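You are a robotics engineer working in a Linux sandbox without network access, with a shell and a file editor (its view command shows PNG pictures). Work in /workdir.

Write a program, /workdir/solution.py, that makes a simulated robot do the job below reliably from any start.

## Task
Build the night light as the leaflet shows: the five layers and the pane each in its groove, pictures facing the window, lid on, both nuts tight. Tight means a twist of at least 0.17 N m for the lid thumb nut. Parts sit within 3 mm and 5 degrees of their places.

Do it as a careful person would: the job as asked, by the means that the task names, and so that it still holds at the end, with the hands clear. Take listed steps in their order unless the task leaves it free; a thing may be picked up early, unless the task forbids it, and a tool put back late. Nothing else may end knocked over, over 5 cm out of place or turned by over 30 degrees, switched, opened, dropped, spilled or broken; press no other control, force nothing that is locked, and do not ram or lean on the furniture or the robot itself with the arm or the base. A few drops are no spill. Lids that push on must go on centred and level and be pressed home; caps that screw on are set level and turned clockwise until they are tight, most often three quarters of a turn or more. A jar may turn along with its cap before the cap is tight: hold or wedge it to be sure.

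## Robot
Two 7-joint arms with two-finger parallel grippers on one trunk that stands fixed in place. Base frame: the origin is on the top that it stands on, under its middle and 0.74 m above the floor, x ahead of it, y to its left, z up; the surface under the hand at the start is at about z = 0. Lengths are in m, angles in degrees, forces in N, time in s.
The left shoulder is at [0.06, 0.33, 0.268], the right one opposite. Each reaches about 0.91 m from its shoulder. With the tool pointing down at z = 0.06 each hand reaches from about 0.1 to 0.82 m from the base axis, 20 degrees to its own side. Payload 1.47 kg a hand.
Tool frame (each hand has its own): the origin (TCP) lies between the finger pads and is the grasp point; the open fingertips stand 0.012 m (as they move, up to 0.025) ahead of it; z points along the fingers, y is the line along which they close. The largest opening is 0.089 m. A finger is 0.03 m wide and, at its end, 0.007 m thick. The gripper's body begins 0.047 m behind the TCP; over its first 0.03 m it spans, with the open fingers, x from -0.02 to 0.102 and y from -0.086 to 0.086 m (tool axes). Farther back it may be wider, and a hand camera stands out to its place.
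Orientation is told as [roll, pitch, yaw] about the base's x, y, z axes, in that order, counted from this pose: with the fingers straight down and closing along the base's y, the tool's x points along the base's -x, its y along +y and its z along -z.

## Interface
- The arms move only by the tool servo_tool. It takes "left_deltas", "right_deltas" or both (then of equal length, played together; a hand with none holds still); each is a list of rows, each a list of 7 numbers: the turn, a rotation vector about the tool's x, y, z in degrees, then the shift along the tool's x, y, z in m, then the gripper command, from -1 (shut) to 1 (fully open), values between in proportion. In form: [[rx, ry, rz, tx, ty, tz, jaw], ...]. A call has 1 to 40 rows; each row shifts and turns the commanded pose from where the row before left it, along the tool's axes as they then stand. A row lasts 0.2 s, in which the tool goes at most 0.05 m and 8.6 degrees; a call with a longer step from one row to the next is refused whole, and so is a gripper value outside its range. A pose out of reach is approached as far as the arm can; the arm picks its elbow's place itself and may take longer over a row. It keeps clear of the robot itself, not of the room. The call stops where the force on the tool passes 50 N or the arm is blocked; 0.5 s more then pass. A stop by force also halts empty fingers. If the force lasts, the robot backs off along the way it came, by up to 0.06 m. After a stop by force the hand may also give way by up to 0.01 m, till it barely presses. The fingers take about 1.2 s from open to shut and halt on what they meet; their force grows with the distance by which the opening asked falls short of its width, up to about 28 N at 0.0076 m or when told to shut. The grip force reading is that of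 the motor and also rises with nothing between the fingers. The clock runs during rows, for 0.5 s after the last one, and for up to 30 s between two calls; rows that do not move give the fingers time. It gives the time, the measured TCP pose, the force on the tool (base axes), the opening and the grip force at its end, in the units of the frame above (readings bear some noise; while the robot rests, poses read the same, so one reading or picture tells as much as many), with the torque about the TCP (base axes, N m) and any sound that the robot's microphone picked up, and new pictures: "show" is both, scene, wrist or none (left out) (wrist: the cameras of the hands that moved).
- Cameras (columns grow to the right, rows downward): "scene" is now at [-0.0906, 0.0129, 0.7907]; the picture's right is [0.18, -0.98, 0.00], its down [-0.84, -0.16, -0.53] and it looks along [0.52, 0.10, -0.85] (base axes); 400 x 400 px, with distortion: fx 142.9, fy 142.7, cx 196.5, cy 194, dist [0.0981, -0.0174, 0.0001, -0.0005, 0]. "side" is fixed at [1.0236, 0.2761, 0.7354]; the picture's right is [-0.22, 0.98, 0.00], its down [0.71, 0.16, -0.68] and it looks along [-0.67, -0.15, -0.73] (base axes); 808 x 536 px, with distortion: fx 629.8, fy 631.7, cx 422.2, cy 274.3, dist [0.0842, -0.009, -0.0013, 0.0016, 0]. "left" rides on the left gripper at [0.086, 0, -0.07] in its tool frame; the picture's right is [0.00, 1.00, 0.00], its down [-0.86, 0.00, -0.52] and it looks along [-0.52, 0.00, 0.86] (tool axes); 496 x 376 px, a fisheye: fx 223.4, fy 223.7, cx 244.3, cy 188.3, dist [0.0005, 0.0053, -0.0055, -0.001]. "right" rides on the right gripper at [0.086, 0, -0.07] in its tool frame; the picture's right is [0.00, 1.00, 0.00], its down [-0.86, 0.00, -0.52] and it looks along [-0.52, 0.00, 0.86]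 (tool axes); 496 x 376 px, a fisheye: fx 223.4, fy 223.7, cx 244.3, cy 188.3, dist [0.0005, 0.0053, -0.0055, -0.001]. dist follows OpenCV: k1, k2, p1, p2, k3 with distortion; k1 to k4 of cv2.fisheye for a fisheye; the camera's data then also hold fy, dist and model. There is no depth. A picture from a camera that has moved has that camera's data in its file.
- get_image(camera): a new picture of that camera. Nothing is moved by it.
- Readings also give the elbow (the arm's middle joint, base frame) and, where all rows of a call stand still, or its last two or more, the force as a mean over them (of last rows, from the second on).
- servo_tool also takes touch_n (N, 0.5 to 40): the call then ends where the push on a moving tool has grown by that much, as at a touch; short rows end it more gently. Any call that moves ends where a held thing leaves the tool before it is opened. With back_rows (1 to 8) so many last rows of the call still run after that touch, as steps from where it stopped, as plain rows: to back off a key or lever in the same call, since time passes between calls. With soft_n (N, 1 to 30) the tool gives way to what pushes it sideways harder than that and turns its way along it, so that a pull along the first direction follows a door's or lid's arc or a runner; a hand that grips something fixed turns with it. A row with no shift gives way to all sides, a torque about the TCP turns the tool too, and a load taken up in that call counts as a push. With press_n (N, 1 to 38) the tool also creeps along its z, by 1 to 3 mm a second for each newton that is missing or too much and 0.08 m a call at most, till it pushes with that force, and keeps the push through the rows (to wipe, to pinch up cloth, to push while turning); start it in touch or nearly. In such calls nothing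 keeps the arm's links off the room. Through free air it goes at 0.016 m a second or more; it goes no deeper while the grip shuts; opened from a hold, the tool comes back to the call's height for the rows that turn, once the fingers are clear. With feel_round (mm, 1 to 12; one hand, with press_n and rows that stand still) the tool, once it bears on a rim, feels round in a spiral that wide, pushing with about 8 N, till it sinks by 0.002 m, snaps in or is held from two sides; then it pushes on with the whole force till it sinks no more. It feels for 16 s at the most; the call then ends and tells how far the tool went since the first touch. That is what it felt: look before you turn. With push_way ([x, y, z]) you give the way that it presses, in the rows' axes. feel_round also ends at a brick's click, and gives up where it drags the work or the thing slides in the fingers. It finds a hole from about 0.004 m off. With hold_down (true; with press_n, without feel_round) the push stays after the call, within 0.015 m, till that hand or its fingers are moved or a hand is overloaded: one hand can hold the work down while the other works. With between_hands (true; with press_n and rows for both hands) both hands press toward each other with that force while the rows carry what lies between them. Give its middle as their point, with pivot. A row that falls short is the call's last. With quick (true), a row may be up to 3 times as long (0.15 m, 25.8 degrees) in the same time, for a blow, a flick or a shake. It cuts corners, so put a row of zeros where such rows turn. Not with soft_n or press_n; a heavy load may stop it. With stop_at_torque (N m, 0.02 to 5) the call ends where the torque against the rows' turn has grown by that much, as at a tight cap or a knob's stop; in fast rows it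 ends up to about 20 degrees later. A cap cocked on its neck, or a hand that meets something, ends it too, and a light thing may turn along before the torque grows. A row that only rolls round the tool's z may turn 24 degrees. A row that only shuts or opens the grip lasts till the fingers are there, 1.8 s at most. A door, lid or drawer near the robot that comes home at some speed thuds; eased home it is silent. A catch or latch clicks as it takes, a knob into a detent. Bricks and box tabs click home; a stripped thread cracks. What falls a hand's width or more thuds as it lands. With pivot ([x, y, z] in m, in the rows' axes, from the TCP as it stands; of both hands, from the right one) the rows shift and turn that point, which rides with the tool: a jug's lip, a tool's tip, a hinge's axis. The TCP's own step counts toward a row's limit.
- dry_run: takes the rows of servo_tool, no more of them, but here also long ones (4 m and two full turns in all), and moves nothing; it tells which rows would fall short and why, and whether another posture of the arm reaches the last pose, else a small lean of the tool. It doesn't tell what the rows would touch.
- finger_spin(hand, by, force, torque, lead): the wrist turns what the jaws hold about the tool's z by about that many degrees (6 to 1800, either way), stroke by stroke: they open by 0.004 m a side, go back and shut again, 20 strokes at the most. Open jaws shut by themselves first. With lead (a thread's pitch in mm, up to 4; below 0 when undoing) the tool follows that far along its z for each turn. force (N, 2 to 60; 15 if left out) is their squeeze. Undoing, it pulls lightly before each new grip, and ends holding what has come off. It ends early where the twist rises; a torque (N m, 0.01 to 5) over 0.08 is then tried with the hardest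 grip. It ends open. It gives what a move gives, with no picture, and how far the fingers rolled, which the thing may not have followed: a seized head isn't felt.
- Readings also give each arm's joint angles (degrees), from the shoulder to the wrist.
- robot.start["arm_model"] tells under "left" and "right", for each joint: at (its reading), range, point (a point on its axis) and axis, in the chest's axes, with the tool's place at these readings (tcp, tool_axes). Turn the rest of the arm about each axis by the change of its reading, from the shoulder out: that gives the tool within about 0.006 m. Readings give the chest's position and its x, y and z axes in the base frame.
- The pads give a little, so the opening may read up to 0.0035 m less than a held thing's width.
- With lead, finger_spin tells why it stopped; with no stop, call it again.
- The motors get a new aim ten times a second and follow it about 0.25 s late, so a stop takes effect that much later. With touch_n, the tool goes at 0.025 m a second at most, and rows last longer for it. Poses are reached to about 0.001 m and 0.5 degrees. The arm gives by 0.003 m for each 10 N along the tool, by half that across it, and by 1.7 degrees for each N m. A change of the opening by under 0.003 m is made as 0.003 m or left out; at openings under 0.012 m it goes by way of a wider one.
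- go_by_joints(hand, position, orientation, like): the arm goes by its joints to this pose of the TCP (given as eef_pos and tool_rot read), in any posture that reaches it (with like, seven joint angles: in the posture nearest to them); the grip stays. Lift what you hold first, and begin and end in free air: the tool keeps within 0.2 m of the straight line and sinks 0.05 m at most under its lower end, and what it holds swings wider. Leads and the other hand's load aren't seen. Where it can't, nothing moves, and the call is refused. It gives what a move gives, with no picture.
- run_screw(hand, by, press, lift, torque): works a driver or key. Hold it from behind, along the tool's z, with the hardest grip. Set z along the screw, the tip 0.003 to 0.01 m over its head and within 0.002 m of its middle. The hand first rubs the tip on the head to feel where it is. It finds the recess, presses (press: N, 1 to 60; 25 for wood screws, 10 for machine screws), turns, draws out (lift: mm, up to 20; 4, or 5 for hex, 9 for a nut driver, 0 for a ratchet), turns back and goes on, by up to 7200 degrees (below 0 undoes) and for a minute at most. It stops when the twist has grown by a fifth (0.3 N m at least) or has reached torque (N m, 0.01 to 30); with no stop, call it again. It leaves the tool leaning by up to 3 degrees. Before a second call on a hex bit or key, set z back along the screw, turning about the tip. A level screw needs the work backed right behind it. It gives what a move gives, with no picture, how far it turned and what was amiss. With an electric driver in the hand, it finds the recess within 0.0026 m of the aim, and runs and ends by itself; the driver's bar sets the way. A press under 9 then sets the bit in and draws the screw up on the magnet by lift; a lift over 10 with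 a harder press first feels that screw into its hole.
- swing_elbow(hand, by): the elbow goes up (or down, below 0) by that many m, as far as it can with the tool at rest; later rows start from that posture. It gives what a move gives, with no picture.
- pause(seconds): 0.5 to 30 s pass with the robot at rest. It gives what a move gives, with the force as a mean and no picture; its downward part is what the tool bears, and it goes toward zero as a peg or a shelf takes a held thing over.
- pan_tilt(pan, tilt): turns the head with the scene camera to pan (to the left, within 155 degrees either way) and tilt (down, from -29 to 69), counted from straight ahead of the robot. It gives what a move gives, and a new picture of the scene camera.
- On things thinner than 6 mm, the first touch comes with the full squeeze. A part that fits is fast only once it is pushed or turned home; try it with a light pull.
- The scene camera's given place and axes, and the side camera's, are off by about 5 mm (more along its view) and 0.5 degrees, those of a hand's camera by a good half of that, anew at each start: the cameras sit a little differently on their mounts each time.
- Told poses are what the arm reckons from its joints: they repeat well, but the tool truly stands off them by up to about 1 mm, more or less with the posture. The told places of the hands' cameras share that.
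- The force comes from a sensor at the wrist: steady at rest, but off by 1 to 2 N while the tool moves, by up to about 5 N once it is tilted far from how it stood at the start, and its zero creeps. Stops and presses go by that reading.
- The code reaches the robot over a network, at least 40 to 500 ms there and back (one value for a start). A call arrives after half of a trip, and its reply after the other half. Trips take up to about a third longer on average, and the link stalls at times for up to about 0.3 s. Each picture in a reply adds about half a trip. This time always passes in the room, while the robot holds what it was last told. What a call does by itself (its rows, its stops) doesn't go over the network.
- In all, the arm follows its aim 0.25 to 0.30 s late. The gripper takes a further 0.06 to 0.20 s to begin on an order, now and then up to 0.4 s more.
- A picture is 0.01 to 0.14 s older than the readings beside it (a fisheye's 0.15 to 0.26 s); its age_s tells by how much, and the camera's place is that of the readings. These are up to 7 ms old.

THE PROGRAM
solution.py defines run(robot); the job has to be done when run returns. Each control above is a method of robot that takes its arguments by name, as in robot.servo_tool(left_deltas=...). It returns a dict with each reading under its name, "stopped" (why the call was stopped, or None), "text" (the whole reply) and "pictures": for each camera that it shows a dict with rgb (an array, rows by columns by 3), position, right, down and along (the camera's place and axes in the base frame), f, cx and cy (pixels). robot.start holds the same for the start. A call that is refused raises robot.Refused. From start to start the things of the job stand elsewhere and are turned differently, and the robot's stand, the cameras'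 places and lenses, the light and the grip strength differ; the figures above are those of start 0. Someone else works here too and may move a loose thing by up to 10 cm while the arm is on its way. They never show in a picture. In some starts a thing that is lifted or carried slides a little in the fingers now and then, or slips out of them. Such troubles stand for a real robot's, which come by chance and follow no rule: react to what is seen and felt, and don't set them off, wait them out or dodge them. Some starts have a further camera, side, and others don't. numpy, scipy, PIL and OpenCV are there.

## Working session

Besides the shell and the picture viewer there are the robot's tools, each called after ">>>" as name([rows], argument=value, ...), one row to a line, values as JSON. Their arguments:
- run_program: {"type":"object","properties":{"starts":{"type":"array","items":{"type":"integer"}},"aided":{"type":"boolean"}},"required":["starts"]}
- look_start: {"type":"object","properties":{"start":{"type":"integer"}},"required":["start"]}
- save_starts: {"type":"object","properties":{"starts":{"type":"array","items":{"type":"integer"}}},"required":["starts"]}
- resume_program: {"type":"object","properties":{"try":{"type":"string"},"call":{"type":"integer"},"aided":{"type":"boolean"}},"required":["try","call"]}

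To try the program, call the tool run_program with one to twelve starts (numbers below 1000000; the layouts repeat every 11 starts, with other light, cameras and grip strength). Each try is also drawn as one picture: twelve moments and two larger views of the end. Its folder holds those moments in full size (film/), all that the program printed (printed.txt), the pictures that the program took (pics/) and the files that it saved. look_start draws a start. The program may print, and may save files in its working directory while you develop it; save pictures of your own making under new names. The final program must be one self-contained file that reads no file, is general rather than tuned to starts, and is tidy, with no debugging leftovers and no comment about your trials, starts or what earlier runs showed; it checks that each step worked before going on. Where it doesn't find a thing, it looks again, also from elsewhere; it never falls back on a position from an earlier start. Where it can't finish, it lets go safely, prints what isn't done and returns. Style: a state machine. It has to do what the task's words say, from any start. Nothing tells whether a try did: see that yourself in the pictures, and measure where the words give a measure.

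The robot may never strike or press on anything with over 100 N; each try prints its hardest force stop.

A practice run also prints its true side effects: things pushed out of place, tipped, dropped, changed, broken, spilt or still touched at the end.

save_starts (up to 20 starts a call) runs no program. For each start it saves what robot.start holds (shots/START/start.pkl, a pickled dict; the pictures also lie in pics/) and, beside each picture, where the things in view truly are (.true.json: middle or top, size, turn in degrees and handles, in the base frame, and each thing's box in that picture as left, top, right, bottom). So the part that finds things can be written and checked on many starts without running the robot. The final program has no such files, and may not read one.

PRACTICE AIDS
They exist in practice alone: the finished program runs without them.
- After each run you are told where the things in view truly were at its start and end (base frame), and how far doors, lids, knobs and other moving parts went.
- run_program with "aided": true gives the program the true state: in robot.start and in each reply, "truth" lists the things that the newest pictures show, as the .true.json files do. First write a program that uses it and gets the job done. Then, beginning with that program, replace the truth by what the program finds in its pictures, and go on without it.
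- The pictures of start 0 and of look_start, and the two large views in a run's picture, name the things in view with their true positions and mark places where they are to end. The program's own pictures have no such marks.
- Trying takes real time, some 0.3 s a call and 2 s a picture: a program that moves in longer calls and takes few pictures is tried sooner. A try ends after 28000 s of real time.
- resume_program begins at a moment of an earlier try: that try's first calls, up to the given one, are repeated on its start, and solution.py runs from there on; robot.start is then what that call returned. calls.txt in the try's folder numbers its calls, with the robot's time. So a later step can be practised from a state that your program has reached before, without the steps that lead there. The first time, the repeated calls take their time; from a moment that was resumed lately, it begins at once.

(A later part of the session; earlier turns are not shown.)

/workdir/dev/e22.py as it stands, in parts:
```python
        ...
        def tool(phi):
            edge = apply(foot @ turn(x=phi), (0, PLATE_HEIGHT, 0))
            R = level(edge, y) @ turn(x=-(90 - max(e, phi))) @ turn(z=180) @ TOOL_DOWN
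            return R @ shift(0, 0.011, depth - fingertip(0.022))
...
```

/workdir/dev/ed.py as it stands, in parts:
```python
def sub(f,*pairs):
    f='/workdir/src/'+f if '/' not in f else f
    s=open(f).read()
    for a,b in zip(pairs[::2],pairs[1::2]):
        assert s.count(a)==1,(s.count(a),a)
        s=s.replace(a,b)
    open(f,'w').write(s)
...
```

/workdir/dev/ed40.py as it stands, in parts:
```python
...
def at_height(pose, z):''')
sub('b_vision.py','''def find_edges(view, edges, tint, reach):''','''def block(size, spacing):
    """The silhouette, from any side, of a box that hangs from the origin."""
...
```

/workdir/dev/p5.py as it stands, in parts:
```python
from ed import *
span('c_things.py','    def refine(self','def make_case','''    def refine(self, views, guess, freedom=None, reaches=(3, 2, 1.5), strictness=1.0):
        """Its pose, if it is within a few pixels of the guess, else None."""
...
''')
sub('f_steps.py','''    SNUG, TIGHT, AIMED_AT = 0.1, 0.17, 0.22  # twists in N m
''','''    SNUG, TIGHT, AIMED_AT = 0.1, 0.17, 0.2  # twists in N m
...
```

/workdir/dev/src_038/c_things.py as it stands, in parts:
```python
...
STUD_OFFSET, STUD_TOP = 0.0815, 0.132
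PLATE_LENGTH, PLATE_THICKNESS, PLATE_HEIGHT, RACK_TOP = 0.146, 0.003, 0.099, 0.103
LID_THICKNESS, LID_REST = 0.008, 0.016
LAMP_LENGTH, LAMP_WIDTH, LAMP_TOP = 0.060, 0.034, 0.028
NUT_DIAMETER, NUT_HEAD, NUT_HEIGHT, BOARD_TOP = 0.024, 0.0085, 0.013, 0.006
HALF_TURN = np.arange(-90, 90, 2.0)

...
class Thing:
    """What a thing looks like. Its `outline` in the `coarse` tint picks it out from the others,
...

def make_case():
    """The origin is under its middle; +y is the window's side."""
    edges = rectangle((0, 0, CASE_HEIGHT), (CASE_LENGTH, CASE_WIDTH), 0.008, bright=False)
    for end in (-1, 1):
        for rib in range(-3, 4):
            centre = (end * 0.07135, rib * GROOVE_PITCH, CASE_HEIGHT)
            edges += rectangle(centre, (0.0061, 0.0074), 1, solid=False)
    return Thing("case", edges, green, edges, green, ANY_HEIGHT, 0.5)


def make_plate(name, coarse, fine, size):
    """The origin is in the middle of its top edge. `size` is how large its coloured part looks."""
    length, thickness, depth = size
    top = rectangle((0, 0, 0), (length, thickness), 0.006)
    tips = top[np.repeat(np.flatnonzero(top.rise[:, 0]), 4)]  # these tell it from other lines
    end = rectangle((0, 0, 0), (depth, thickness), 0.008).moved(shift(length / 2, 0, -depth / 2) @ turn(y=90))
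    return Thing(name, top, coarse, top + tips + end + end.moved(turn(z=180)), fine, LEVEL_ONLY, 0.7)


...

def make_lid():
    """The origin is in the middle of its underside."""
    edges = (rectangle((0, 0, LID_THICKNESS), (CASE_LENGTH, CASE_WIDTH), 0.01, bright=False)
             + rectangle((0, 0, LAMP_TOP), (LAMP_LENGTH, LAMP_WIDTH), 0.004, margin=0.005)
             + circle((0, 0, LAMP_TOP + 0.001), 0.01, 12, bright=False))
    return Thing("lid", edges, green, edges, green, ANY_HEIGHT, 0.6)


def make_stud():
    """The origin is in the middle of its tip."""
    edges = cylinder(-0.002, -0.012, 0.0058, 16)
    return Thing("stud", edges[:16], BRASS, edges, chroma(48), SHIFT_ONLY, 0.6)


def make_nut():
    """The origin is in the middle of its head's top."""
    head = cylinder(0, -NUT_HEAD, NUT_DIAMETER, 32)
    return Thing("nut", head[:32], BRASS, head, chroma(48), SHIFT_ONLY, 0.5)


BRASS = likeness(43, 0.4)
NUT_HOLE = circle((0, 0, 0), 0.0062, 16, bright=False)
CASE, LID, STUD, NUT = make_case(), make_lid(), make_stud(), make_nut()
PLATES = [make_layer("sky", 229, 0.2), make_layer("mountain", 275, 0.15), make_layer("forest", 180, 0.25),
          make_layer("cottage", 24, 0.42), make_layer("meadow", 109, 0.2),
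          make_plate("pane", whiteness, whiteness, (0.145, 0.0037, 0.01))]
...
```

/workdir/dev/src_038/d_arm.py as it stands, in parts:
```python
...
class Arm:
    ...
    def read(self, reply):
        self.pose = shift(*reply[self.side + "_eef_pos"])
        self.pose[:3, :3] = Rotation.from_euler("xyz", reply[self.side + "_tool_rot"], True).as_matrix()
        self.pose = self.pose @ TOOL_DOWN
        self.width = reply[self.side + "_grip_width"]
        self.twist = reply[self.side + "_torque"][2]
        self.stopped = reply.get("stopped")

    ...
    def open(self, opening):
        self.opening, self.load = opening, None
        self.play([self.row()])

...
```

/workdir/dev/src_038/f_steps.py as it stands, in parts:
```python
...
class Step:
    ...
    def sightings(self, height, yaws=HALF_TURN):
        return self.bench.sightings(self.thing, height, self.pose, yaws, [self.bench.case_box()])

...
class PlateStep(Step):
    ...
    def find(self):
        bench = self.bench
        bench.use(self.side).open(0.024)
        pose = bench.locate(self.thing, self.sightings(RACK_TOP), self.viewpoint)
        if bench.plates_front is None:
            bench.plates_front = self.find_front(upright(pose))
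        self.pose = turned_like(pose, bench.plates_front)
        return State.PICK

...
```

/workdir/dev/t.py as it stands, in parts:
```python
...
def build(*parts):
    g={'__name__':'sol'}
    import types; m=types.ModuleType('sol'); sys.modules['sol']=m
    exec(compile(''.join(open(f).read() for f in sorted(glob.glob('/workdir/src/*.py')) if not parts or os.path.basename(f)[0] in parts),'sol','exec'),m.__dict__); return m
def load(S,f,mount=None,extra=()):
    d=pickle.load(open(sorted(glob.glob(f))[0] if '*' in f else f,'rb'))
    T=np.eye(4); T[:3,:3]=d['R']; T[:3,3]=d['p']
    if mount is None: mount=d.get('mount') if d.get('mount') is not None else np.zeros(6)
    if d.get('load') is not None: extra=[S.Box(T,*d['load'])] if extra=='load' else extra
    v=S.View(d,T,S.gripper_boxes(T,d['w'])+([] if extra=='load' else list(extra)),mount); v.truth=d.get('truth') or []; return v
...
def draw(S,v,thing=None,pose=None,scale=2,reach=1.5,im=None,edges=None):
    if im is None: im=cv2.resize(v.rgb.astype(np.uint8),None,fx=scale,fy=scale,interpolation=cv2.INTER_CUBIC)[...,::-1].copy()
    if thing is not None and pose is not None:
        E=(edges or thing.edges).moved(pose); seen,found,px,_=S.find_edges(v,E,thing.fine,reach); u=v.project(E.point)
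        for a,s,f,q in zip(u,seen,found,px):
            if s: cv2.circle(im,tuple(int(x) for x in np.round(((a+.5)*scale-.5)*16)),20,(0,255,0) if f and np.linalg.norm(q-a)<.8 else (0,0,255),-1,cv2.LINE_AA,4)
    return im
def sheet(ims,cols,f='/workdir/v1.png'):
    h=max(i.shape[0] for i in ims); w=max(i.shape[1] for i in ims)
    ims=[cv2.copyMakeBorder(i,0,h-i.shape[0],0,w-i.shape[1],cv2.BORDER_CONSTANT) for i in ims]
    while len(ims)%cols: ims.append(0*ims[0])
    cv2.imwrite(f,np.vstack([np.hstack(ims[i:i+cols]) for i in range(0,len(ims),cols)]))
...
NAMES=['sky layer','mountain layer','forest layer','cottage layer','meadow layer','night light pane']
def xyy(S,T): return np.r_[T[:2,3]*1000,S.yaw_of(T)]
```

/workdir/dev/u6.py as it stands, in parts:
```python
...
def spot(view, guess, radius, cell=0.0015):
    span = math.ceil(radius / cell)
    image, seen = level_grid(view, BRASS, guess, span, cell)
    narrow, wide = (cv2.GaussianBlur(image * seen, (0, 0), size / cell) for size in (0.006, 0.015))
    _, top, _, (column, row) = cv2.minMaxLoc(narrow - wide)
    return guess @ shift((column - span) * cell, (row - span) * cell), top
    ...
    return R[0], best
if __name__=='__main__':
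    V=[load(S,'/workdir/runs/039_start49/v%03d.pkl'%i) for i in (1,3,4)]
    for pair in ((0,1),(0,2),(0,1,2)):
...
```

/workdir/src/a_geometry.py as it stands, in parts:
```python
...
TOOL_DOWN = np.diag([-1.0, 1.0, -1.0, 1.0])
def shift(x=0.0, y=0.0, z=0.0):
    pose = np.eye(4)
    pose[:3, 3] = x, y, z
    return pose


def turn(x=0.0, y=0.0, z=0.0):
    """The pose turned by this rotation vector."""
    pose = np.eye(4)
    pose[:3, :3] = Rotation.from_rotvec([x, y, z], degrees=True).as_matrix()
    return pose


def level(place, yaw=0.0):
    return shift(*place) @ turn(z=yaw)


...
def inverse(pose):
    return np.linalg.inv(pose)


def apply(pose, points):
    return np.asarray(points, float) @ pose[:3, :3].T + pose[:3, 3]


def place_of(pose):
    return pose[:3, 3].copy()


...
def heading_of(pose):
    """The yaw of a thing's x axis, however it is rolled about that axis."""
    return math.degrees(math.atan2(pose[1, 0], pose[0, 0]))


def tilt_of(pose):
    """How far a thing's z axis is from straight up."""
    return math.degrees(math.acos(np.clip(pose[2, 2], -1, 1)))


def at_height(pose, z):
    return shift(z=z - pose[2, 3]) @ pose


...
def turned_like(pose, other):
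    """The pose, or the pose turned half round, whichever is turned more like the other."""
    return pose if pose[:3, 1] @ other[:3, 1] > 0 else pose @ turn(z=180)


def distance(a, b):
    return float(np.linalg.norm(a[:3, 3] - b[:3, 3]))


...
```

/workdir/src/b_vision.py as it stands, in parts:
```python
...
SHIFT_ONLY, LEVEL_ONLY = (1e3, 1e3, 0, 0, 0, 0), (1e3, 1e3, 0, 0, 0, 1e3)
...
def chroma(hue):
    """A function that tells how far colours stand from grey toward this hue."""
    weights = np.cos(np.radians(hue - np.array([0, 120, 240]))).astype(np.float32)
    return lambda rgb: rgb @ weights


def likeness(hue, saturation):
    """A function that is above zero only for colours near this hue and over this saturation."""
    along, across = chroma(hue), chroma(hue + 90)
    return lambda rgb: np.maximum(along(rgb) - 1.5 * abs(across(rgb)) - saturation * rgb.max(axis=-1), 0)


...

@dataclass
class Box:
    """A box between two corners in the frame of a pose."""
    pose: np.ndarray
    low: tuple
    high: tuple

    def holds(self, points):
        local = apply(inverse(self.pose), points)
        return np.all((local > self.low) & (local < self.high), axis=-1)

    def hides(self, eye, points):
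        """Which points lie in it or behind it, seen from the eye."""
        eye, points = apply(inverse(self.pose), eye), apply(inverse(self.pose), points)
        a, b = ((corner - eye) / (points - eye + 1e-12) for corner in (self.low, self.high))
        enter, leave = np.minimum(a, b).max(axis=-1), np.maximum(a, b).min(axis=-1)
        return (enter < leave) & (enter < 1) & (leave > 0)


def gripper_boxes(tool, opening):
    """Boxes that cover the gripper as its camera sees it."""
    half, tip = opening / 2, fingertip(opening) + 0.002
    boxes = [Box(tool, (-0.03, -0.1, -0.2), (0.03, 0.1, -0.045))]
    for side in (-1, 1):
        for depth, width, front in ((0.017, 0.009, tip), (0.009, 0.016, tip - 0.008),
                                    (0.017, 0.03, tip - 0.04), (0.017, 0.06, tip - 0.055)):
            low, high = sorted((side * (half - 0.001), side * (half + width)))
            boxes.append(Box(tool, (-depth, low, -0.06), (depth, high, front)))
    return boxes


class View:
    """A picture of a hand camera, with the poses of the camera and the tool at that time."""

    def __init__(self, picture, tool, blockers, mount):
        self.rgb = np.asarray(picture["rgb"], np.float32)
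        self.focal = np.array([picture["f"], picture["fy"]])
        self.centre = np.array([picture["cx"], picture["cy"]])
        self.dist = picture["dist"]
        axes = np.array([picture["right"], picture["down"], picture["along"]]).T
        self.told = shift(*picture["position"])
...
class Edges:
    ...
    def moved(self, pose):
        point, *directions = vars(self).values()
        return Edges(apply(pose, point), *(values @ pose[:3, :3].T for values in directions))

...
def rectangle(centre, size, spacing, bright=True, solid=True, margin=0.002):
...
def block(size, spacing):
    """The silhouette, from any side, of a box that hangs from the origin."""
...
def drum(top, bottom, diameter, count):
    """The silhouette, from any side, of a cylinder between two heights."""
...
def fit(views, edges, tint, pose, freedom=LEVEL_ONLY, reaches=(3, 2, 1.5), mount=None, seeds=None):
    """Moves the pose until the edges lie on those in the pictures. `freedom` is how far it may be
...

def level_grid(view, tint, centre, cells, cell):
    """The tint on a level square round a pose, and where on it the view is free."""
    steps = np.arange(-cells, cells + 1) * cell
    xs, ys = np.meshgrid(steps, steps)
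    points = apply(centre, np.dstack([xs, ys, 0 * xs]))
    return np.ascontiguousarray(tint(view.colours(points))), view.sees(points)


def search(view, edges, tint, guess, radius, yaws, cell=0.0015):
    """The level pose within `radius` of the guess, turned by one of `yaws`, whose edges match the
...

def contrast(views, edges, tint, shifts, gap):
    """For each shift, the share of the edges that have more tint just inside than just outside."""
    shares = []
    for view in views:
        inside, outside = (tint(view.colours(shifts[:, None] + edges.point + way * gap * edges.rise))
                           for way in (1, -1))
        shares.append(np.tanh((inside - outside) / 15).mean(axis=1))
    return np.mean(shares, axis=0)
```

```bash
cd /workdir/dev && cat > u7.py <<'EOF'
from t import *
import re
S=build('a','b','c'); globals().update({k:v for k,v in vars(S).items() if k[0]!='_'})
def cases():
    for f in sorted(glob.glob('/workdir/runs/02[679]*/log.txt')):
        txt=open(f).read()
        for m in re.finditer(r'fit (\w+ layer|pane) \[(\d+)\] .*\n(?:.*#\d+     grip|.*TROUBLE it doesn.t sit)',txt):
            k=[p.name for p in PLATES].index(m.group(1)); v=load(S,f[:-7]+'v%03d.pkl'%int(m.group(2)))
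            t=[t for t in v.truth if t['name']==NAMES[k]]
            if t: yield f[14:-8],int(m.group(2)),k,v,t[0]
if __name__=='__main__':
    R=[]
    for name,n,k,v,t in cases():
        g=turned_like(v.tool@shift(z=0.007)@TOOL_DOWN,np.eye(4)); th=PLATES[k]
        p0,s0=fit([v],th.edges,th.fine,g,(0.5,1,0,0.5,0,0.5),(6,3,2,1.5))
        p,s=fit([v],th.edges,th.fine,g,(2,1,10,0.5,0,0.5),(12,6,3,2,1.5))
        c=apply(p,(0,0,-PLATE_HEIGHT/2)); c0=apply(p0,(0,0,-PLATE_HEIGHT/2))
        slide=(g[2,3]-PLATE_HEIGHT/2-t['centre'][2])*1000
        e=(c-t['centre'])*1000; e0=(c0-t['centre'])*1000
        R.append((k,*e,*e0,s,s0,slide))
        if abs(slide)>2.5 or abs(e[2])>3 or t['tilt']>1.5: print(name,n,k,'slide %.1f tilt %s'%(slide,t['tilt']),e,'%.2f'%s,e0,'%.2f'%s0)
    R=np.array(R)
    for k in range(6): print(k,len(R[R[:,0]==k]),R[R[:,0]==k].mean(0),R[R[:,0]==k].std(0))
EOF
python u7.py
```

```text
026_start31 13 0 slide -0.8 tilt 0 [-1.36  0.06 -3.55] 1.00 [-1.22 -0.04 -0.8 ] 1.00
026_start31 21 2 slide 0.5 tilt 0 [-1.54  0.16 -5.7 ] 1.00 [-1.24  0.03  0.5 ] 1.00
026_start31 25 3 slide -0.8 tilt 0 [-0.94  0.3  -3.28] 1.00 [-0.84  0.27 -0.8 ] 1.00
026_start31 29 4 slide -1.2 tilt 0 [-1.37  0.25 -4.96] 1.00 [-1.17  0.13 -1.2 ] 1.00
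026_start32 14 0 slide -0.2 tilt 0 [-1.27 -0.   -4.32] 1.00 [-1.23 -0.06 -0.2 ] 1.00
026_start32 18 1 slide 0.3 tilt 0 [-2.   -0.31 -4.1 ] 1.00 [-1.89 -0.33  0.3 ] 1.00
026_start32 22 2 slide -0.2 tilt 0 [-1.53 -0.29 -5.7 ] 1.00 [-1.51 -0.31 -0.2 ] 0.96
026_start32 26 3 slide 0.0 tilt 0 [-1.37 -0.6  -4.25] 1.00 [-1.33 -0.69  0.  ] 1.00
026_start32 30 4 slide 0.3 tilt 0 [-1.18 -0.71 -4.61] 1.00 [-1.17 -0.75  0.3 ] 1.00
026_start33 21 2 slide -0.2 tilt 0 [-0.42  1.06 -3.96] 1.00 [-0.23  1.03 -0.2 ] 1.00
026_start33 33 5 slide 0.5 tilt 0 [ 0.45 -0.29  3.25] 1.00 [ 0.04 -0.3   0.5 ] 1.00
026_start34 13 0 slide -0.8 tilt 0 [-2.5  -0.04 -7.01] 0.96 [-1.78 -0.07 -0.8 ] 1.00
026_start34 21 2 slide 1.0 tilt 0 [-0.89  0.11 -3.48] 1.00 [-0.45  0.07  1.  ] 0.96
026_start34 25 3 slide -0.6 tilt 0 [-0.96  0.27 -5.2 ] 1.00 [-0.47  0.17 -0.6 ] 1.00
026_start35 17 1 slide 5.8 tilt 0 [-1.04  1.12 -3.94] 1.00 [-0.31  0.24  5.8 ] 1.00
026_start35 30 4 slide 0.3 tilt 0 [-0.95  0.62  3.33] 1.00 [-1.1   0.95  0.3 ] 1.00
026_start36 17 1 slide 0.6 tilt 0 [-0.6  -0.4  -3.08] 1.00 [-0.42 -0.46  0.6 ] 1.00
026_start36 25 3 slide 0.9 tilt 0 [-0.88 -0.8  -5.38] 1.00 [-0.52 -0.81  0.9 ] 1.00
026_start36 29 4 slide 0.4 tilt 0 [-1.57 -0.13 -6.07] 1.00 [-1.32 -0.12  0.4 ] 1.00
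027_start40 22 2 slide -0.6 tilt 0 [-0.75  0.92 -7.36] 0.71 [-0.64  1.01 -0.6 ] 0.71
027_start41 13 0 slide 6.0 tilt 0 [0.58 0.61 4.84] 1.00 [0.65 0.67 5.99] 1.00
027_start41 17 1 slide -0.4 tilt 0 [-0.07 -0.45 -4.08] 1.00 [ 0.19 -0.29 -0.4 ] 1.00
027_start41 25 3 slide 0.0 tilt 0 [0.21 1.07 3.38] 1.00 [-0.08  0.94  0.  ] 1.00
027_start41 29 4 slide 0.2 tilt 0 [-0.76  0.68 -5.64] 1.00 [-0.31  0.92  0.2 ] 1.00
027_start41 33 5 slide 0.0 tilt 0 [0.1  0.78 3.18] 1.00 [-0.4   0.58  0.  ] 1.00
027_start42 17 1 slide -0.3 tilt 0 [-0.45  0.89 -7.72] 1.00 [ 0.1   0.32 -0.3 ] 1.00
027_start42 21 2 slide -0.2 tilt 0 [-0.69  0.84 -7.45] 1.00 [-0.22  0.29 -0.2 ] 1.00
027_start43 21 2 slide 0.9 tilt 0 [-0.58 -0.98 -3.34] 1.00 [-0.15 -1.17  0.9 ] 1.00
027_start43 29 4 slide -0.3 tilt 0 [-0.68 -0.32 -6.01] 1.00 [-0.02 -0.64 -0.3 ] 1.00
027_start45 13 0 slide 0.1 tilt 1 [-1.87 -0.15 -3.83] 1.00 [-1.47 -0.18  0.1 ] 0.98
027_start45 21 2 slide -0.5 tilt 0 [-1.48 -0.53 -5.7 ] 1.00 [-0.97 -0.43 -0.5 ] 1.00
027_start45 29 4 slide -0.4 tilt 0 [-0.64 -0.37 -3.66] 1.00 [-0.35 -0.25 -0.4 ] 1.00
027_start46 21 2 slide 0.7 tilt 0 [-1.52 -0.25 -3.08] 1.00 [-1.29 -0.25  0.7 ] 1.00
027_start47 13 0 slide -0.8 tilt 0 [-1.36 -0.95 -4.69] 1.00 [-1.19 -0.95 -0.8 ] 1.00
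027_start47 21 2 slide 0.4 tilt 0 [-1.1  -1.12 -5.33] 1.00 [-0.8 -1.1  0.4] 1.00
027_start47 25 3 slide 0.4 tilt 0 [-1.45 -0.89 -3.13] 1.00 [-1.23 -0.82  0.4 ] 1.00
027_start48 29 4 slide -0.7 tilt 0 [-1.51  0.59 -4.16] 1.00 [-1.31  0.46 -0.7 ] 1.00
027_start49 22 2 slide 0.5 tilt 0 [-1.37 -0.3  -4.71] 1.00 [-0.99 -0.38  0.5 ] 1.00
027_start49 26 3 slide 0.1 tilt 0 [-1.41 -0.57 -4.23] 1.00 [-1.03 -0.62  0.1 ] 1.00
027_start49 30 4 slide -0.5 tilt 0 [-1.48 -0.43 -4.38] 1.00 [-1.11 -0.53 -0.5 ] 1.00
027_start50 21 2 slide 0.2 tilt 0 [-1.02 -0.29 -5.15] 0.83 [-0.82 -0.16  0.2 ] 0.95
027_start50 33 5 slide 0.5 tilt 0 [ 0.56  0.28 10.84] 0.65 [-0.17  0.44  0.49] 0.94
027_start51 13 0 slide -1.3 tilt 0 [-0.36  0.56  4.97] 0.84 [-1.86 -0.02 -1.3 ] 0.96
027_start51 18 1 slide -0.1 tilt 0 [-0.51 -0.15 -4.  ] 1.00 [-0.23 -0.12 -0.1 ] 1.00
027_start51 22 2 slide 0.8 tilt 0 [-0.92  0.78  6.23] 0.76 [-0.59  0.52  0.8 ] 0.98
027_start51 36 5 slide -0.5 tilt 0 [0.49 0.1  7.04] 0.79 [-0.85  0.3  -0.5 ] 1.00
029_start100 15 0 slide -1.1 tilt 0 [0.61 0.34 4.16] 0.88 [ 0.37  0.53 -1.1 ] 0.96
029_start100 24 2 slide -0.4 tilt 0 [ 0.58  0.74 -6.82] 0.83 [ 0.14  0.75 -0.4 ] 0.96
029_start100 40 5 slide -0.9 tilt 0 [1.79 0.45 6.96] 0.71 [ 0.81  1.06 -0.9 ] 0.71
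029_start101 13 0 slide -0.6 tilt 0 [-1.49  0.76 -3.76] 1.00 [-1.42  0.78 -0.6 ] 1.00
029_start101 21 2 slide 0.0 tilt 0 [-1.14  0.54 -6.45] 0.83 [-0.87  0.47  0.  ] 1.00
029_start101 31 4 slide 0.4 tilt 0 [-0.95  0.48 -4.36] 0.83 [-0.83  0.47  0.4 ] 0.96
029_start105 15 0 slide -0.6 tilt 0 [-0.41 -0.27  7.68] 0.83 [-1.09 -0.15 -0.6 ] 0.83
029_start105 27 2 slide -0.6 tilt 0 [0.34 0.64 8.38] 0.79 [-0.33  0.67 -0.6 ] 1.00
029_start105 45 5 slide -0.8 tilt 0 [0.59 0.18 8.84] 0.68 [-0.9   0.17 -0.8 ] 0.71
029_start107 13 0 slide 9.2 tilt 0 [-0.97 -0.14 -2.76] 1.00 [-0.69 -0.24  9.2 ] 0.64
029_start107 15 0 slide 9.0 tilt 0 [-1.11  0.12 -3.52] 1.00 [-1.1  -0.06  9.  ] 0.73
029_start107 20 1 slide -0.5 tilt 0 [-1.2  -0.11 -6.09] 1.00 [-0.9  -0.03 -0.5 ] 1.00
029_start107 25 2 slide 0.1 tilt 0 [-0.9  -0.41 -7.23] 0.83 [-0.69 -0.24  0.1 ] 1.00
029_start107 35 4 slide -0.5 tilt 0 [-1.77  0.11 -7.23] 0.83 [-1.36  0.26 -0.5 ] 1.00
029_start44 35 5 slide -6.8 tilt 5 [-4.08  0.1   6.49] 0.96 [-3.12  0.13 -6.8 ] 0.58
029_start44 37 5 slide -6.3 tilt 5 [-4.08  0.1   6.91] 0.96 [-3.41  0.13 -6.3 ] 0.58
0 29 [ 0.   -0.57  0.05 -0.17 -0.69  0.01  0.78  0.98  0.96  0.78] [0.   0.71 0.51 3.26 0.66 0.55 2.62 0.05 0.09 2.62]
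1 27 [ 1.   -0.56 -0.11 -1.66 -0.48 -0.16  0.32  1.    0.97  0.32] [0.   0.68 0.58 2.31 0.61 0.5  1.23 0.   0.06 1.23]
2 26 [ 2.   -0.7   0.05 -2.76 -0.61  0.02  0.24  0.94  0.98  0.24] [0.   0.66 0.71 3.91 0.63 0.74 0.64 0.09 0.06 0.64]
3 26 [ 3.   -0.75  0.   -1.27 -0.77 -0.01 -0.02  0.99  0.99 -0.02] [0.   0.62 0.59 2.3  0.7  0.6  0.58 0.03 0.03 0.58]
4 23 [ 4.   -0.81  0.04 -2.22 -0.76  0.05  0.02  0.98  0.99  0.02] [0.   0.64 0.5  2.85 0.64 0.57 0.51 0.05 0.01 0.51]
5 22 [ 5.   -0.42  0.14  2.53 -0.53  0.18 -0.46  0.94  0.91 -0.46] [0.   1.41 0.36 3.71 1.05 0.43 2.07 0.11 0.14 2.07]
```

```bash
cd /workdir/dev && cat > u8.py <<'EOF'
from t import *
S=build('a','b','c'); globals().update({k:v for k,v in vars(S).items() if k[0]!='_'})
ims=[]
E=rectangle((0,0,0),(0.17,0.23),0.01)
for r in ['030_start118','031_start104','032_start102','033_start103','038_start108']:
    V=[load(S,'/workdir/runs/%s/v%03d.pkl'%(r,i)) for i in (1,2,3)]
    t=[t for t in V[0].truth if 'rack' in t['name']][0]; print(r,t['centre'],t['yaw'],t.get('size'))
    for nm,tint in (('chroma',chroma(35)),('green',green)):
        th=Thing('rack',E,tint,E,tint,LEVEL_ONLY,0.3)
        g=search(V[0],E,tint,level((0.66,0.1,0.016)),0.12,np.arange(-10,11,2)); p,s=fit(V,E,tint,g,LEVEL_ONLY,(5,3,2,1.5)); print('  ',nm,xyy(S,p),'%.2f'%s)
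    ims+=[draw(S,v,th,p,scale=1) for v in V]
sheet(ims[:12],3)
EOF
python u8.py
```

```text
030_start118 [0.653, 0.112, 0.008] -176.0 [0.17, 0.23, 0.016]
   chroma [653.94 112.12   4.25] 0.55
   green [652.98 122.62   4.36] 0.50
031_start104 [0.67, 0.115, 0.008] 180.0 [0.17, 0.23, 0.016]
   chroma [670.52 114.06  -0.17] 1.00
   green [670.41 113.94  -0.19] 0.99
032_start102 [0.67, 0.119, 0.008] -179.0 [0.17, 0.23, 0.016]
   chroma [670.18 118.9    1.06] 0.52
   green [670.16 118.88   1.05] 0.64
033_start103 [0.67, 0.115, 0.008] -180.0 [0.17, 0.23, 0.016]
   chroma [669.84 116.46   0.04] 0.67
   green [669.86 116.43   0.08] 0.97
038_start108 [0.67, 0.115, 0.008] 180.0 [0.17, 0.23, 0.016]
   chroma [669.72 115.32  -0.07] 0.61
   green [669.57 115.54  -0.15] 0.61
```

View /workdir/v1.png

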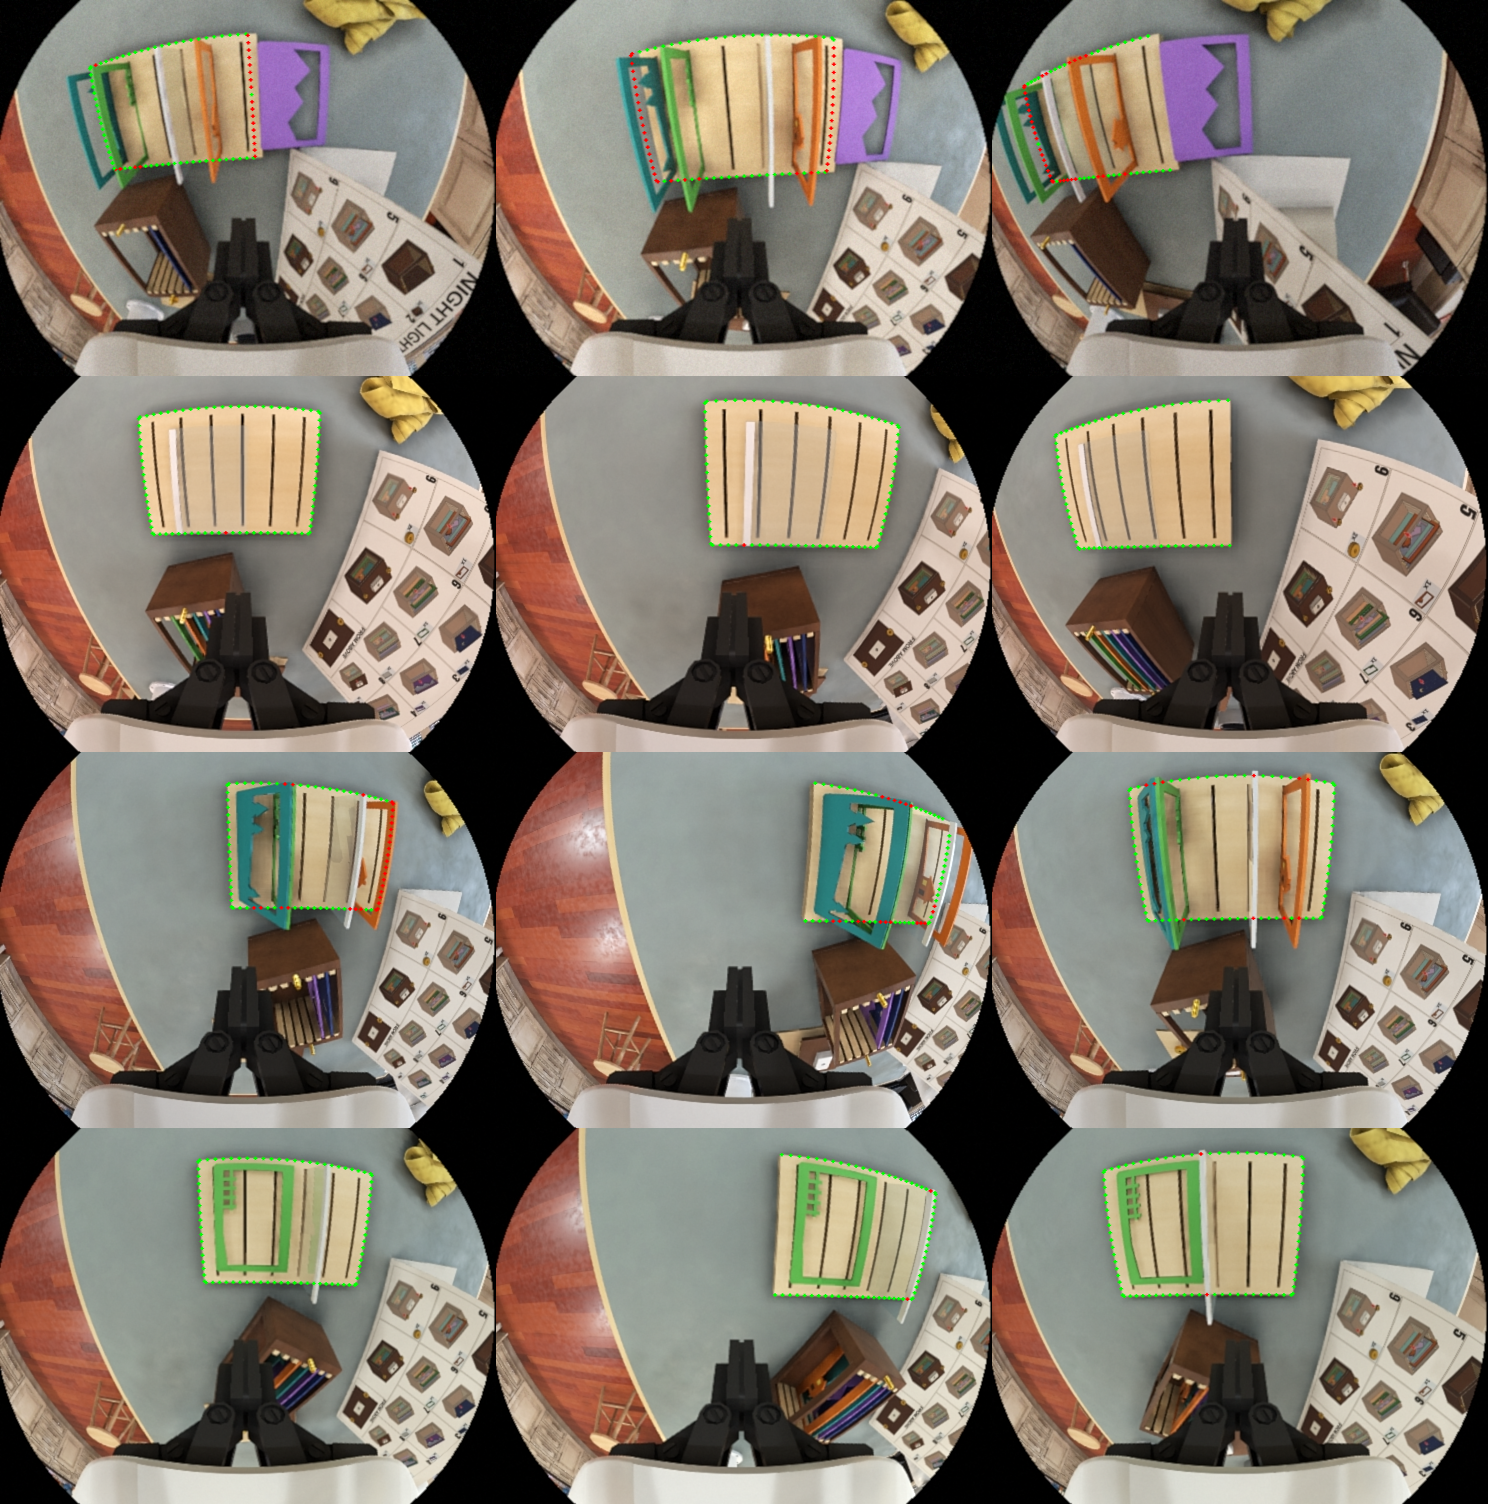

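```bash
cd /workdir/dev && cat > u9.py <<'EOF'
from u7 import *
rng=np.random.default_rng(0); R=[]
def multi(v,th,g,xs,zs,pen):
    best=None
    for x,z in itertools.product(xs,zs):
        p,s=fit([v],th.edges,th.fine,g@shift(x,0,z),(0.5,1,0,0.5,0,0.5),(6,3,2,1.5))
        sc=s-pen*math.hypot(x,z)
        if best is None or sc>best[0]: best=(sc,p,s,x,z)
    return best[1:]
t0=time.time()
for i,(name,n,k,v,t) in enumerate(cases()):
    g=turned_like(v.tool@shift(z=0.007)@TOOL_DOWN,np.eye(4)); th=PLATES[k]
    slide=(g[2,3]-PLATE_HEIGHT/2-t['centre'][2])*1000
    if i%3 and abs(slide)<3: continue
    p0,s0=fit([v],th.edges,th.fine,g,(0.5,1,0,0.5,0,0.5),(6,3,2,1.5))
    dx=rng.uniform(-0.009,0.009)
    pw,sw=fit([v],th.edges,th.fine,g@shift(dx),(0.5,1,0,0.5,0,0.5),(6,3,2,1.5))
    p,s,x,z=multi(v,th,g@shift(dx),np.arange(-0.009,0.01,0.003),(0,-0.006,-0.012),8)
    pn,sn,xn,zn=multi(v,th,g,np.arange(-0.009,0.01,0.003),(0,-0.006,-0.012),8)
    e=place_of(inverse(p0)@p)*1000; en=place_of(inverse(p0)@pn)*1000
    R.append((*e,sw,s0))
    if np.abs(e).max()>0.7 or np.abs(en).max()>0.3: print(name,n,k,'slide %.0f dx %.1f'%(slide,dx*1000),e,'%.2f'%s,'| wrong sup %.2f nominal %.2f'%(sw,s0),en,'%.2f'%sn)
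R=np.array(R); print(len(R),R.mean(0),R.std(0),(time.time()-t0)/len(R))
EOF
python u9.py
```

```text
026_start38 13 0 slide 1 dx -8.4 [-1.33 -0.01  0.  ] 0.95 | wrong sup 0.95 nominal 0.83 [-1.43 -0.01  0.  ] 0.93
029_start100 40 5 slide -1 dx 7.8 [-0.68  0.09 -6.  ] 1.00 | wrong sup 0.53 nominal 0.71 [-0.68  0.08 -6.  ] 1.00
029_start105 15 0 slide -1 dx -2.0 [-1.52 -0.05 -0.  ] 0.91 | wrong sup 0.83 nominal 0.83 [ 0. -0.  0.] 0.83
029_start107 13 0 slide 9 dx -4.9 [ 0.04  0.22 -6.  ] 1.00 | wrong sup 0.78 nominal 0.64 [ 0.03  0.22 -6.  ] 1.00
029_start107 15 0 slide 9 dx 2.2 [ 0.3  0.2 -6. ] 1.00 | wrong sup 0.73 nominal 0.73 [ 0.18  0.21 -6.  ] 1.00
029_start44 35 5 slide -7 dx -7.9 [-14.48  -0.3   -6.  ] 0.63 | wrong sup 0.38 nominal 0.58 [-0. -0.  0.] 0.58
029_start44 37 5 slide -6 dx -2.9 [0.05 0.   0.  ] 0.58 | wrong sup 0.38 nominal 0.58 [  9.17   0.23 -12.  ] 0.73
55 [-0.34  0.   -0.44  0.88  0.95] [1.94 0.06 1.56 0.21 0.11] 0.6410330512306907
```

```bash
cd /workdir/dev && cat > u9.py <<'EOF'
from u7 import *
R=[]
for i,(name,n,k,v,t) in enumerate(cases()):
    g=turned_like(v.tool@shift(z=0.007)@TOOL_DOWN,np.eye(4)); th=PLATES[k]
    slide=(g[2,3]-PLATE_HEIGHT/2-t['centre'][2])*1000
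    F=[fit([v],th.edges,th.fine,g@shift(z=z),(0.5,1,0,0.5,0,0.5),(6,3,2,1.5)) for z in (0,-0.007,-0.014)]
    j=int(np.argmax([f[1]-0.06*j for j,f in enumerate(F)]))
    E=[(apply(f[0],(0,0,-PLATE_HEIGHT/2))-t['centre'])*1000 for f in F]
    if j or abs(slide)>3: print(name,n,k,'slide %.0f'%slide,j,['%.2f'%f[1] for f in F],E[0],E[j])
EOF
python u9.py
```

```text
026_start35 17 1 slide 6 0 ['1.00', '1.00', '1.00'] [-0.31  0.24  5.8 ] [-0.31  0.24  5.8 ]
027_start41 13 0 slide 6 0 ['1.00', '1.00', '0.96'] [0.65 0.67 5.99] [0.65 0.67 5.99]
027_start48 33 5 slide -1 1 ['0.71', '1.00', '0.50'] [-0.54  0.59 -1.  ] [-1.54  1.25 -8.  ]
029_start100 40 5 slide -1 1 ['0.71', '0.88', '0.38'] [ 0.81  1.06 -0.9 ] [ 0.01  1.03 -7.9 ]
029_start107 13 0 slide 9 1 ['0.64', '1.00', '1.00'] [-0.69 -0.24  9.2 ] [-0.74 -0.07  2.2 ]
029_start107 15 0 slide 9 1 ['0.73', '1.00', '1.00'] [-1.1  -0.06  9.  ] [-0.95  0.13  2.  ]
029_start44 35 5 slide -7 0 ['0.58', '0.54', '0.62'] [-3.12  0.13 -6.8 ] [-3.12  0.13 -6.8 ]
029_start44 37 5 slide -6 0 ['0.58', '0.52', '0.65'] [-3.41  0.13 -6.3 ] [-3.41  0.13 -6.3 ]
```

```bash
cd /workdir/dev && cat > ed41.py <<'EOF'
from ed import *
sub('b_vision.py','''def level_grid(''','''def best_fit(views, edges, tint, guesses, freedom, reaches, doubt=0.0):
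    """The best of the fits from several guesses, each doubted by so much for each m from the first."""
    fits = [fit(views, edges, tint, guess, freedom, reaches) for guess in guesses]
    scores = [support - doubt * distance(guess, guesses[0]) for guess, (_, support) in zip(guesses, fits)]
    return fits[np.argmax(scores)]


def level_grid(''','''def contrast(''','''def spot(view, tint, guess, radius, size, cell=0.0015):
    """The guess, shifted to the patch of this size that stands out most in the tint."""
    span = math.ceil(radius / cell)
    image, seen = level_grid(view, tint, guess, span, cell)
    inner, outer = (cv2.GaussianBlur(image * seen, (0, 0), share * size / cell) for share in (0.25, 0.6))
    column, row = cv2.minMaxLoc(inner - outer)[3]
    return guess @ shift((column - span) * cell, (row - span) * cell)


def contrast(''')
sub('c_things.py','''LID_THICKNESS, LID_REST =''','''RACK_LENGTH, RACK_WIDTH, RACK_HEIGHT = 0.23, 0.17, 0.016
LID_THICKNESS, LID_REST =''','PLATE_HEIGHT, RACK_TOP = 0.146, 0.003, 0.099, 0.103','PLATE_HEIGHT, RACKED_TOP = 0.146, 0.003, 0.099, 0.103')
span('c_things.py','def make_case():','def make_case():','''@dataclass
class Plate(Thing):
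    """The origin is in the middle of its top edge. Its `face` and `body` show it however it lies."""
    face: Edges
    body: Edges
    clear: bool

    def find_fallen(self, views, middle):
        """Its pose in, on or beside the rack, if its middle is near this level pose, else None.
        A clear plate shows only a strip at its top, which can't tell how far it leans."""
        shifts = np.array([(x, y, 0) for x in np.arange(-0.02, 0.021, 0.005)
                           for y in np.arange(-0.1, 0.101, 0.004)]) @ middle[:3, :3].T
        guesses = []
        for (lean, foot), side, yaw in itertools.product(PLATE_RESTS, (1, -1), range(-8, 9, 4)):
            if lean in (0, 90) or not self.clear:
                height = foot + math.cos(math.radians(lean)) * PLATE_HEIGHT / 2
                pose = at_height(middle, height) @ turn(z=yaw) @ turn(x=side * lean) @ shift(z=PLATE_HEIGHT / 2)
                shares = contrast(views, self.face.moved(pose), self.coarse, shifts, 0.003)
                guesses.append((shares.max(), shift(*shifts[shares.argmax()]) @ pose))
        best_score, best = 0.3, None
        for _, guess in sorted(guesses, key=lambda pair: -pair[0])[:10]:
            pose, _ = fit(views, self.body, self.fine, guess, (1e3, 1e3, 1e3, 1e3 * (not self.clear), 1e3, 1e3),
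                          (5, 3, 2, 1.5))
            score = (contrast(views, self.face.moved(pose), self.coarse, np.zeros((1, 3)), 0.002)[0]
                     - distance(pose @ shift(z=-PLATE_HEIGHT / 2), middle))
            if score > best_score:
                best_score, best = score, pose
        return best


class TippedNut(Thing):
    """A nut that lies on its side."""

    def find(self, view, guess, radius, yaws=None, strictness=1.0):
        middle = spot(view, self.coarse, at_height(guess, BOARD_TOP + NUT_DIAMETER / 2), radius, NUT_DIAMETER)
        guesses = [middle @ turn(z=yaw) @ turn(x=90) @ shift(z=NUT_HEAD / 2) for yaw in range(0, 360, 30)]
        pose, support = best_fit([view], self.edges, self.fine, guesses, self.freedom, (6, 3, 1.5))
        return pose if support >= strictness * self.least_support else None


''')
span('c_things.py','def make_plate(','def make_lid():','''def make_rack():
    """The origin is in the middle of its top; its slots run along x."""
    edges = rectangle((0, 0, 0), (RACK_WIDTH, RACK_LENGTH), 0.01)
    return Thing("rack", edges, chroma(35), edges, chroma(35), LEVEL_ONLY, 0.4)


def make_plate(name, coarse, fine, size):
    """`size` is how large its coloured part looks."""
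    length, thickness, depth = size
    top = rectangle((0, 0, 0), (length, thickness), 0.006)
    tips = top[np.repeat(np.flatnonzero(top.rise[:, 0]), 4)]  # these tell it from other lines
    end = rectangle((0, 0, 0), (depth, thickness), 0.008).moved(shift(length / 2, 0, -depth / 2) @ turn(y=90))
    edges = top + tips + end + end.moved(turn(z=180))
    face = rectangle((0, 0, 0), (length, depth), 0.014, margin=0.005).moved(shift(z=-depth / 2) @ turn(x=90))
    body = block(np.array(size), 0.008)
    clear = depth < PLATE_HEIGHT
    if not clear:
        face += face[face.rise[:, 2] > 0.5][1:-1].moved(shift(z=depth - TOP_BAR))
        bar = block(np.array((0.12, thickness, TOP_BAR)), 0.008)
        body += bar[bar.point[:, 2] < 0.0005 - TOP_BAR]
    return Plate(name, top, coarse, edges, fine, LEVEL_ONLY, 0.7, face, body, clear)


def make_layer(name, hue, saturation):
    return make_plate(name + " layer", likeness(hue, saturation), chroma(hue), (0.147, 0.0034, PLATE_HEIGHT))


''')
sub('c_things.py','''BRASS = likeness(43, 0.4)''','''def make_tipped_nut():
    edges = drum(0, -NUT_HEAD, NUT_DIAMETER, 24) + drum(-NUT_HEAD, -NUT_HEIGHT, NUT_COLLAR, 12)
    return TippedNut("nut", edges, BRASS, edges, chroma(48), (1e3, 5, 1e3, 0, 1e3, 0), 0.5)


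BRASS = likeness(43, 0.4)''','''CASE, LID, STUD, NUT = make_case(), make_lid(), make_stud(), make_nut()''','''CASE, RACK, LID, STUD = make_case(), make_rack(), make_lid(), make_stud()
NUT, TIPPED_NUT = make_nut(), make_tipped_nut()''',
'NUT_DIAMETER, NUT_HEAD, NUT_HEIGHT, BOARD_TOP = 0.024, 0.0085, 0.013, 0.006\n','''NUT_DIAMETER, NUT_COLLAR, NUT_HEAD, NUT_HEIGHT = 0.024, 0.012, 0.0085, 0.013
BOARD_TOP = 0.006
# How a plate can rest in, on or beside the rack: its lean, and the height of its foot.
PLATE_RESTS = [(0, 0.004), *((lean, 0.017) for lean in range(0, 91, 6)),
               (99, 0.017), (106, 0.029), (90, 0.0015), (81, 0.0015), (74, 0.0015)]
''','RACK_LENGTH, RACK_WIDTH, RACK_HEIGHT =','TOP_BAR = 0.014  # over the opening of a layer\nRACK_LENGTH, RACK_WIDTH, RACK_HEIGHT =')
sub('f_steps.py','self.sightings(RACK_TOP)','self.sightings(RACKED_TOP)')
EOF
python ed41.py && cat > u10.py <<'EOF'
from t import *
S=build('a','b','c'); globals().update({k:v for k,v in vars(S).items() if k[0]!='_'})
for r,k,slot in [('030_start118',1,(0.661,0.017,4)),('031_start104',5,(0.67,0.096,0)),('032_start102',2,(0.668,0.214,1)),('033_start103',4,(0.67,0.172,0)),('038_start108',4,(0.67,0.172,0))]:
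    V=[load(S,'/workdir/runs/%s/v%03d.pkl'%(r,i)) for i in (1,2,3)]
    print(r)
    for j in range(6):
        tr=[(t['centre'],t['yaw'],t['tilt']) for t in V[0].truth if t['name']==NAMES[j]]
        t=time.time(); y=slot[1] if j==k or not tr or tr[0][0][0]<0.55 else tr[0][0][1]
        p=PLATES[j].find_fallen(V,level((slot[0],y,0.05),slot[2]))
        if p is None: print('  ',j,tr,None); continue
        print('  ',j,tr,apply(p,(0,0,-PLATE_HEIGHT/2))*1000,'tilt %.0f head %.0f top z %.0f'%(tilt_of(p),heading_of(p),p[2,3]*1000),'s2 %.2f'%contrast(V,PLATES[j].face.moved(p),PLATES[j].coarse,np.zeros((1,3)),0.002)[0],'%.1f s'%(time.time()-t))
EOF
python u10.py
```

```text
030_start118
   0 [([0.455, 0.118, 0.062], -167.0, 0)] None
   1 [([0.665, -0.051, 0.01], -177.0, 99)] [666.07 -50.67  10.77] tilt 100 head 3 top z 2 s2 0.94 3.5 s
   2 [([0.646, 0.206, 0.054], -176.0, 0)] [645.84 208.65  54.52] tilt 3 head 4 top z 104 s2 0.47 3.6 s
   3 [([0.658, 0.055, 0.054], -176.0, 0)] [657.52  55.9   54.17] tilt 1 head 4 top z 104 s2 0.59 3.4 s
   4 [([0.649, 0.168, 0.054], -176.0, 0)] [649.03 170.09  54.01] tilt 2 head 4 top z 103 s2 0.63 3.7 s
   5 [([0.655, 0.093, 0.054], -176.0, 0)] [655.17  92.74  54.49] tilt 0 head 4 top z 104 s2 0.77 0.7 s
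031_start104
   0 [([0.458, 0.11, 0.062], -167.0, 0)] None
   1 [([0.454, 0.124, 0.062], -167.0, 0)] None
   2 [([0.451, 0.139, 0.062], -167.0, 0)] None
   3 [([0.448, 0.154, 0.062], -167.0, 0)] None
   4 [([0.444, 0.168, 0.062], -167.0, 0)] None
   5 [([0.657, 0.14, 0.018], 179.0, 90)] [657.4  138.42  17.09] tilt 90 head -1 top z 17 s2 0.85 0.7 s
032_start102
   0 [([0.475, 0.093, 0.062], -162.0, 0)] None
   1 [([0.47, 0.108, 0.062], -162.0, 0)] None
   2 [([0.669, 0.197, 0.06], -179.0, 30)] [668.57 196.78  59.84] tilt 30 head 1 top z 103 s2 0.89 3.5 s
   3 [([0.671, 0.062, 0.054], -179.0, 0)] [671.09  60.25  54.03] tilt 2 head 1 top z 104 s2 0.53 3.5 s
   4 [([0.669, 0.173, 0.054], -179.0, 4)] None
   5 [([0.671, 0.1, 0.054], -179.0, 0)] [680.9  183.87  16.77] tilt 90 head 1 top z 17 s2 0.89 0.7 s
033_start103
   0 [([0.435, 0.099, 0.062], 150.0, 0)] None
   1 [([0.442, 0.112, 0.062], 150.0, 0)] None
   2 [([0.449, 0.125, 0.062], 150.0, 0)] None
   3 [([0.457, 0.139, 0.062], 150.0, 0)] None
   4 [([0.675, 0.162, 0.018], 179.0, 90)] [674.22 162.89  16.9 ] tilt 89 head -0 top z 18 s2 0.98 3.4 s
   5 [([0.67, 0.097, 0.054], -180.0, 0)] [681.65  63.21  20.19] tilt 90 head -0 top z 20 s2 0.76 0.8 s
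038_start108
   0 [([0.436, 0.078, 0.062], 155.0, 0)] None
   1 [([0.442, 0.09, 0.062], 155.0, 0)] None
   2 [([0.448, 0.105, 0.062], 155.0, 0)] None
   3 [([0.454, 0.118, 0.062], 155.0, 0)] None
   4 [([0.671, 0.134, 0.045], 180.0, 53)] [669.74 133.74  45.02] tilt 53 head -0 top z 75 s2 0.88 3.4 s
   5 [([0.67, 0.093, 0.054], 180.0, 4)] [681.86  97.11  16.08] tilt 90 head -0 top z 16 s2 0.70 0.7 s
```

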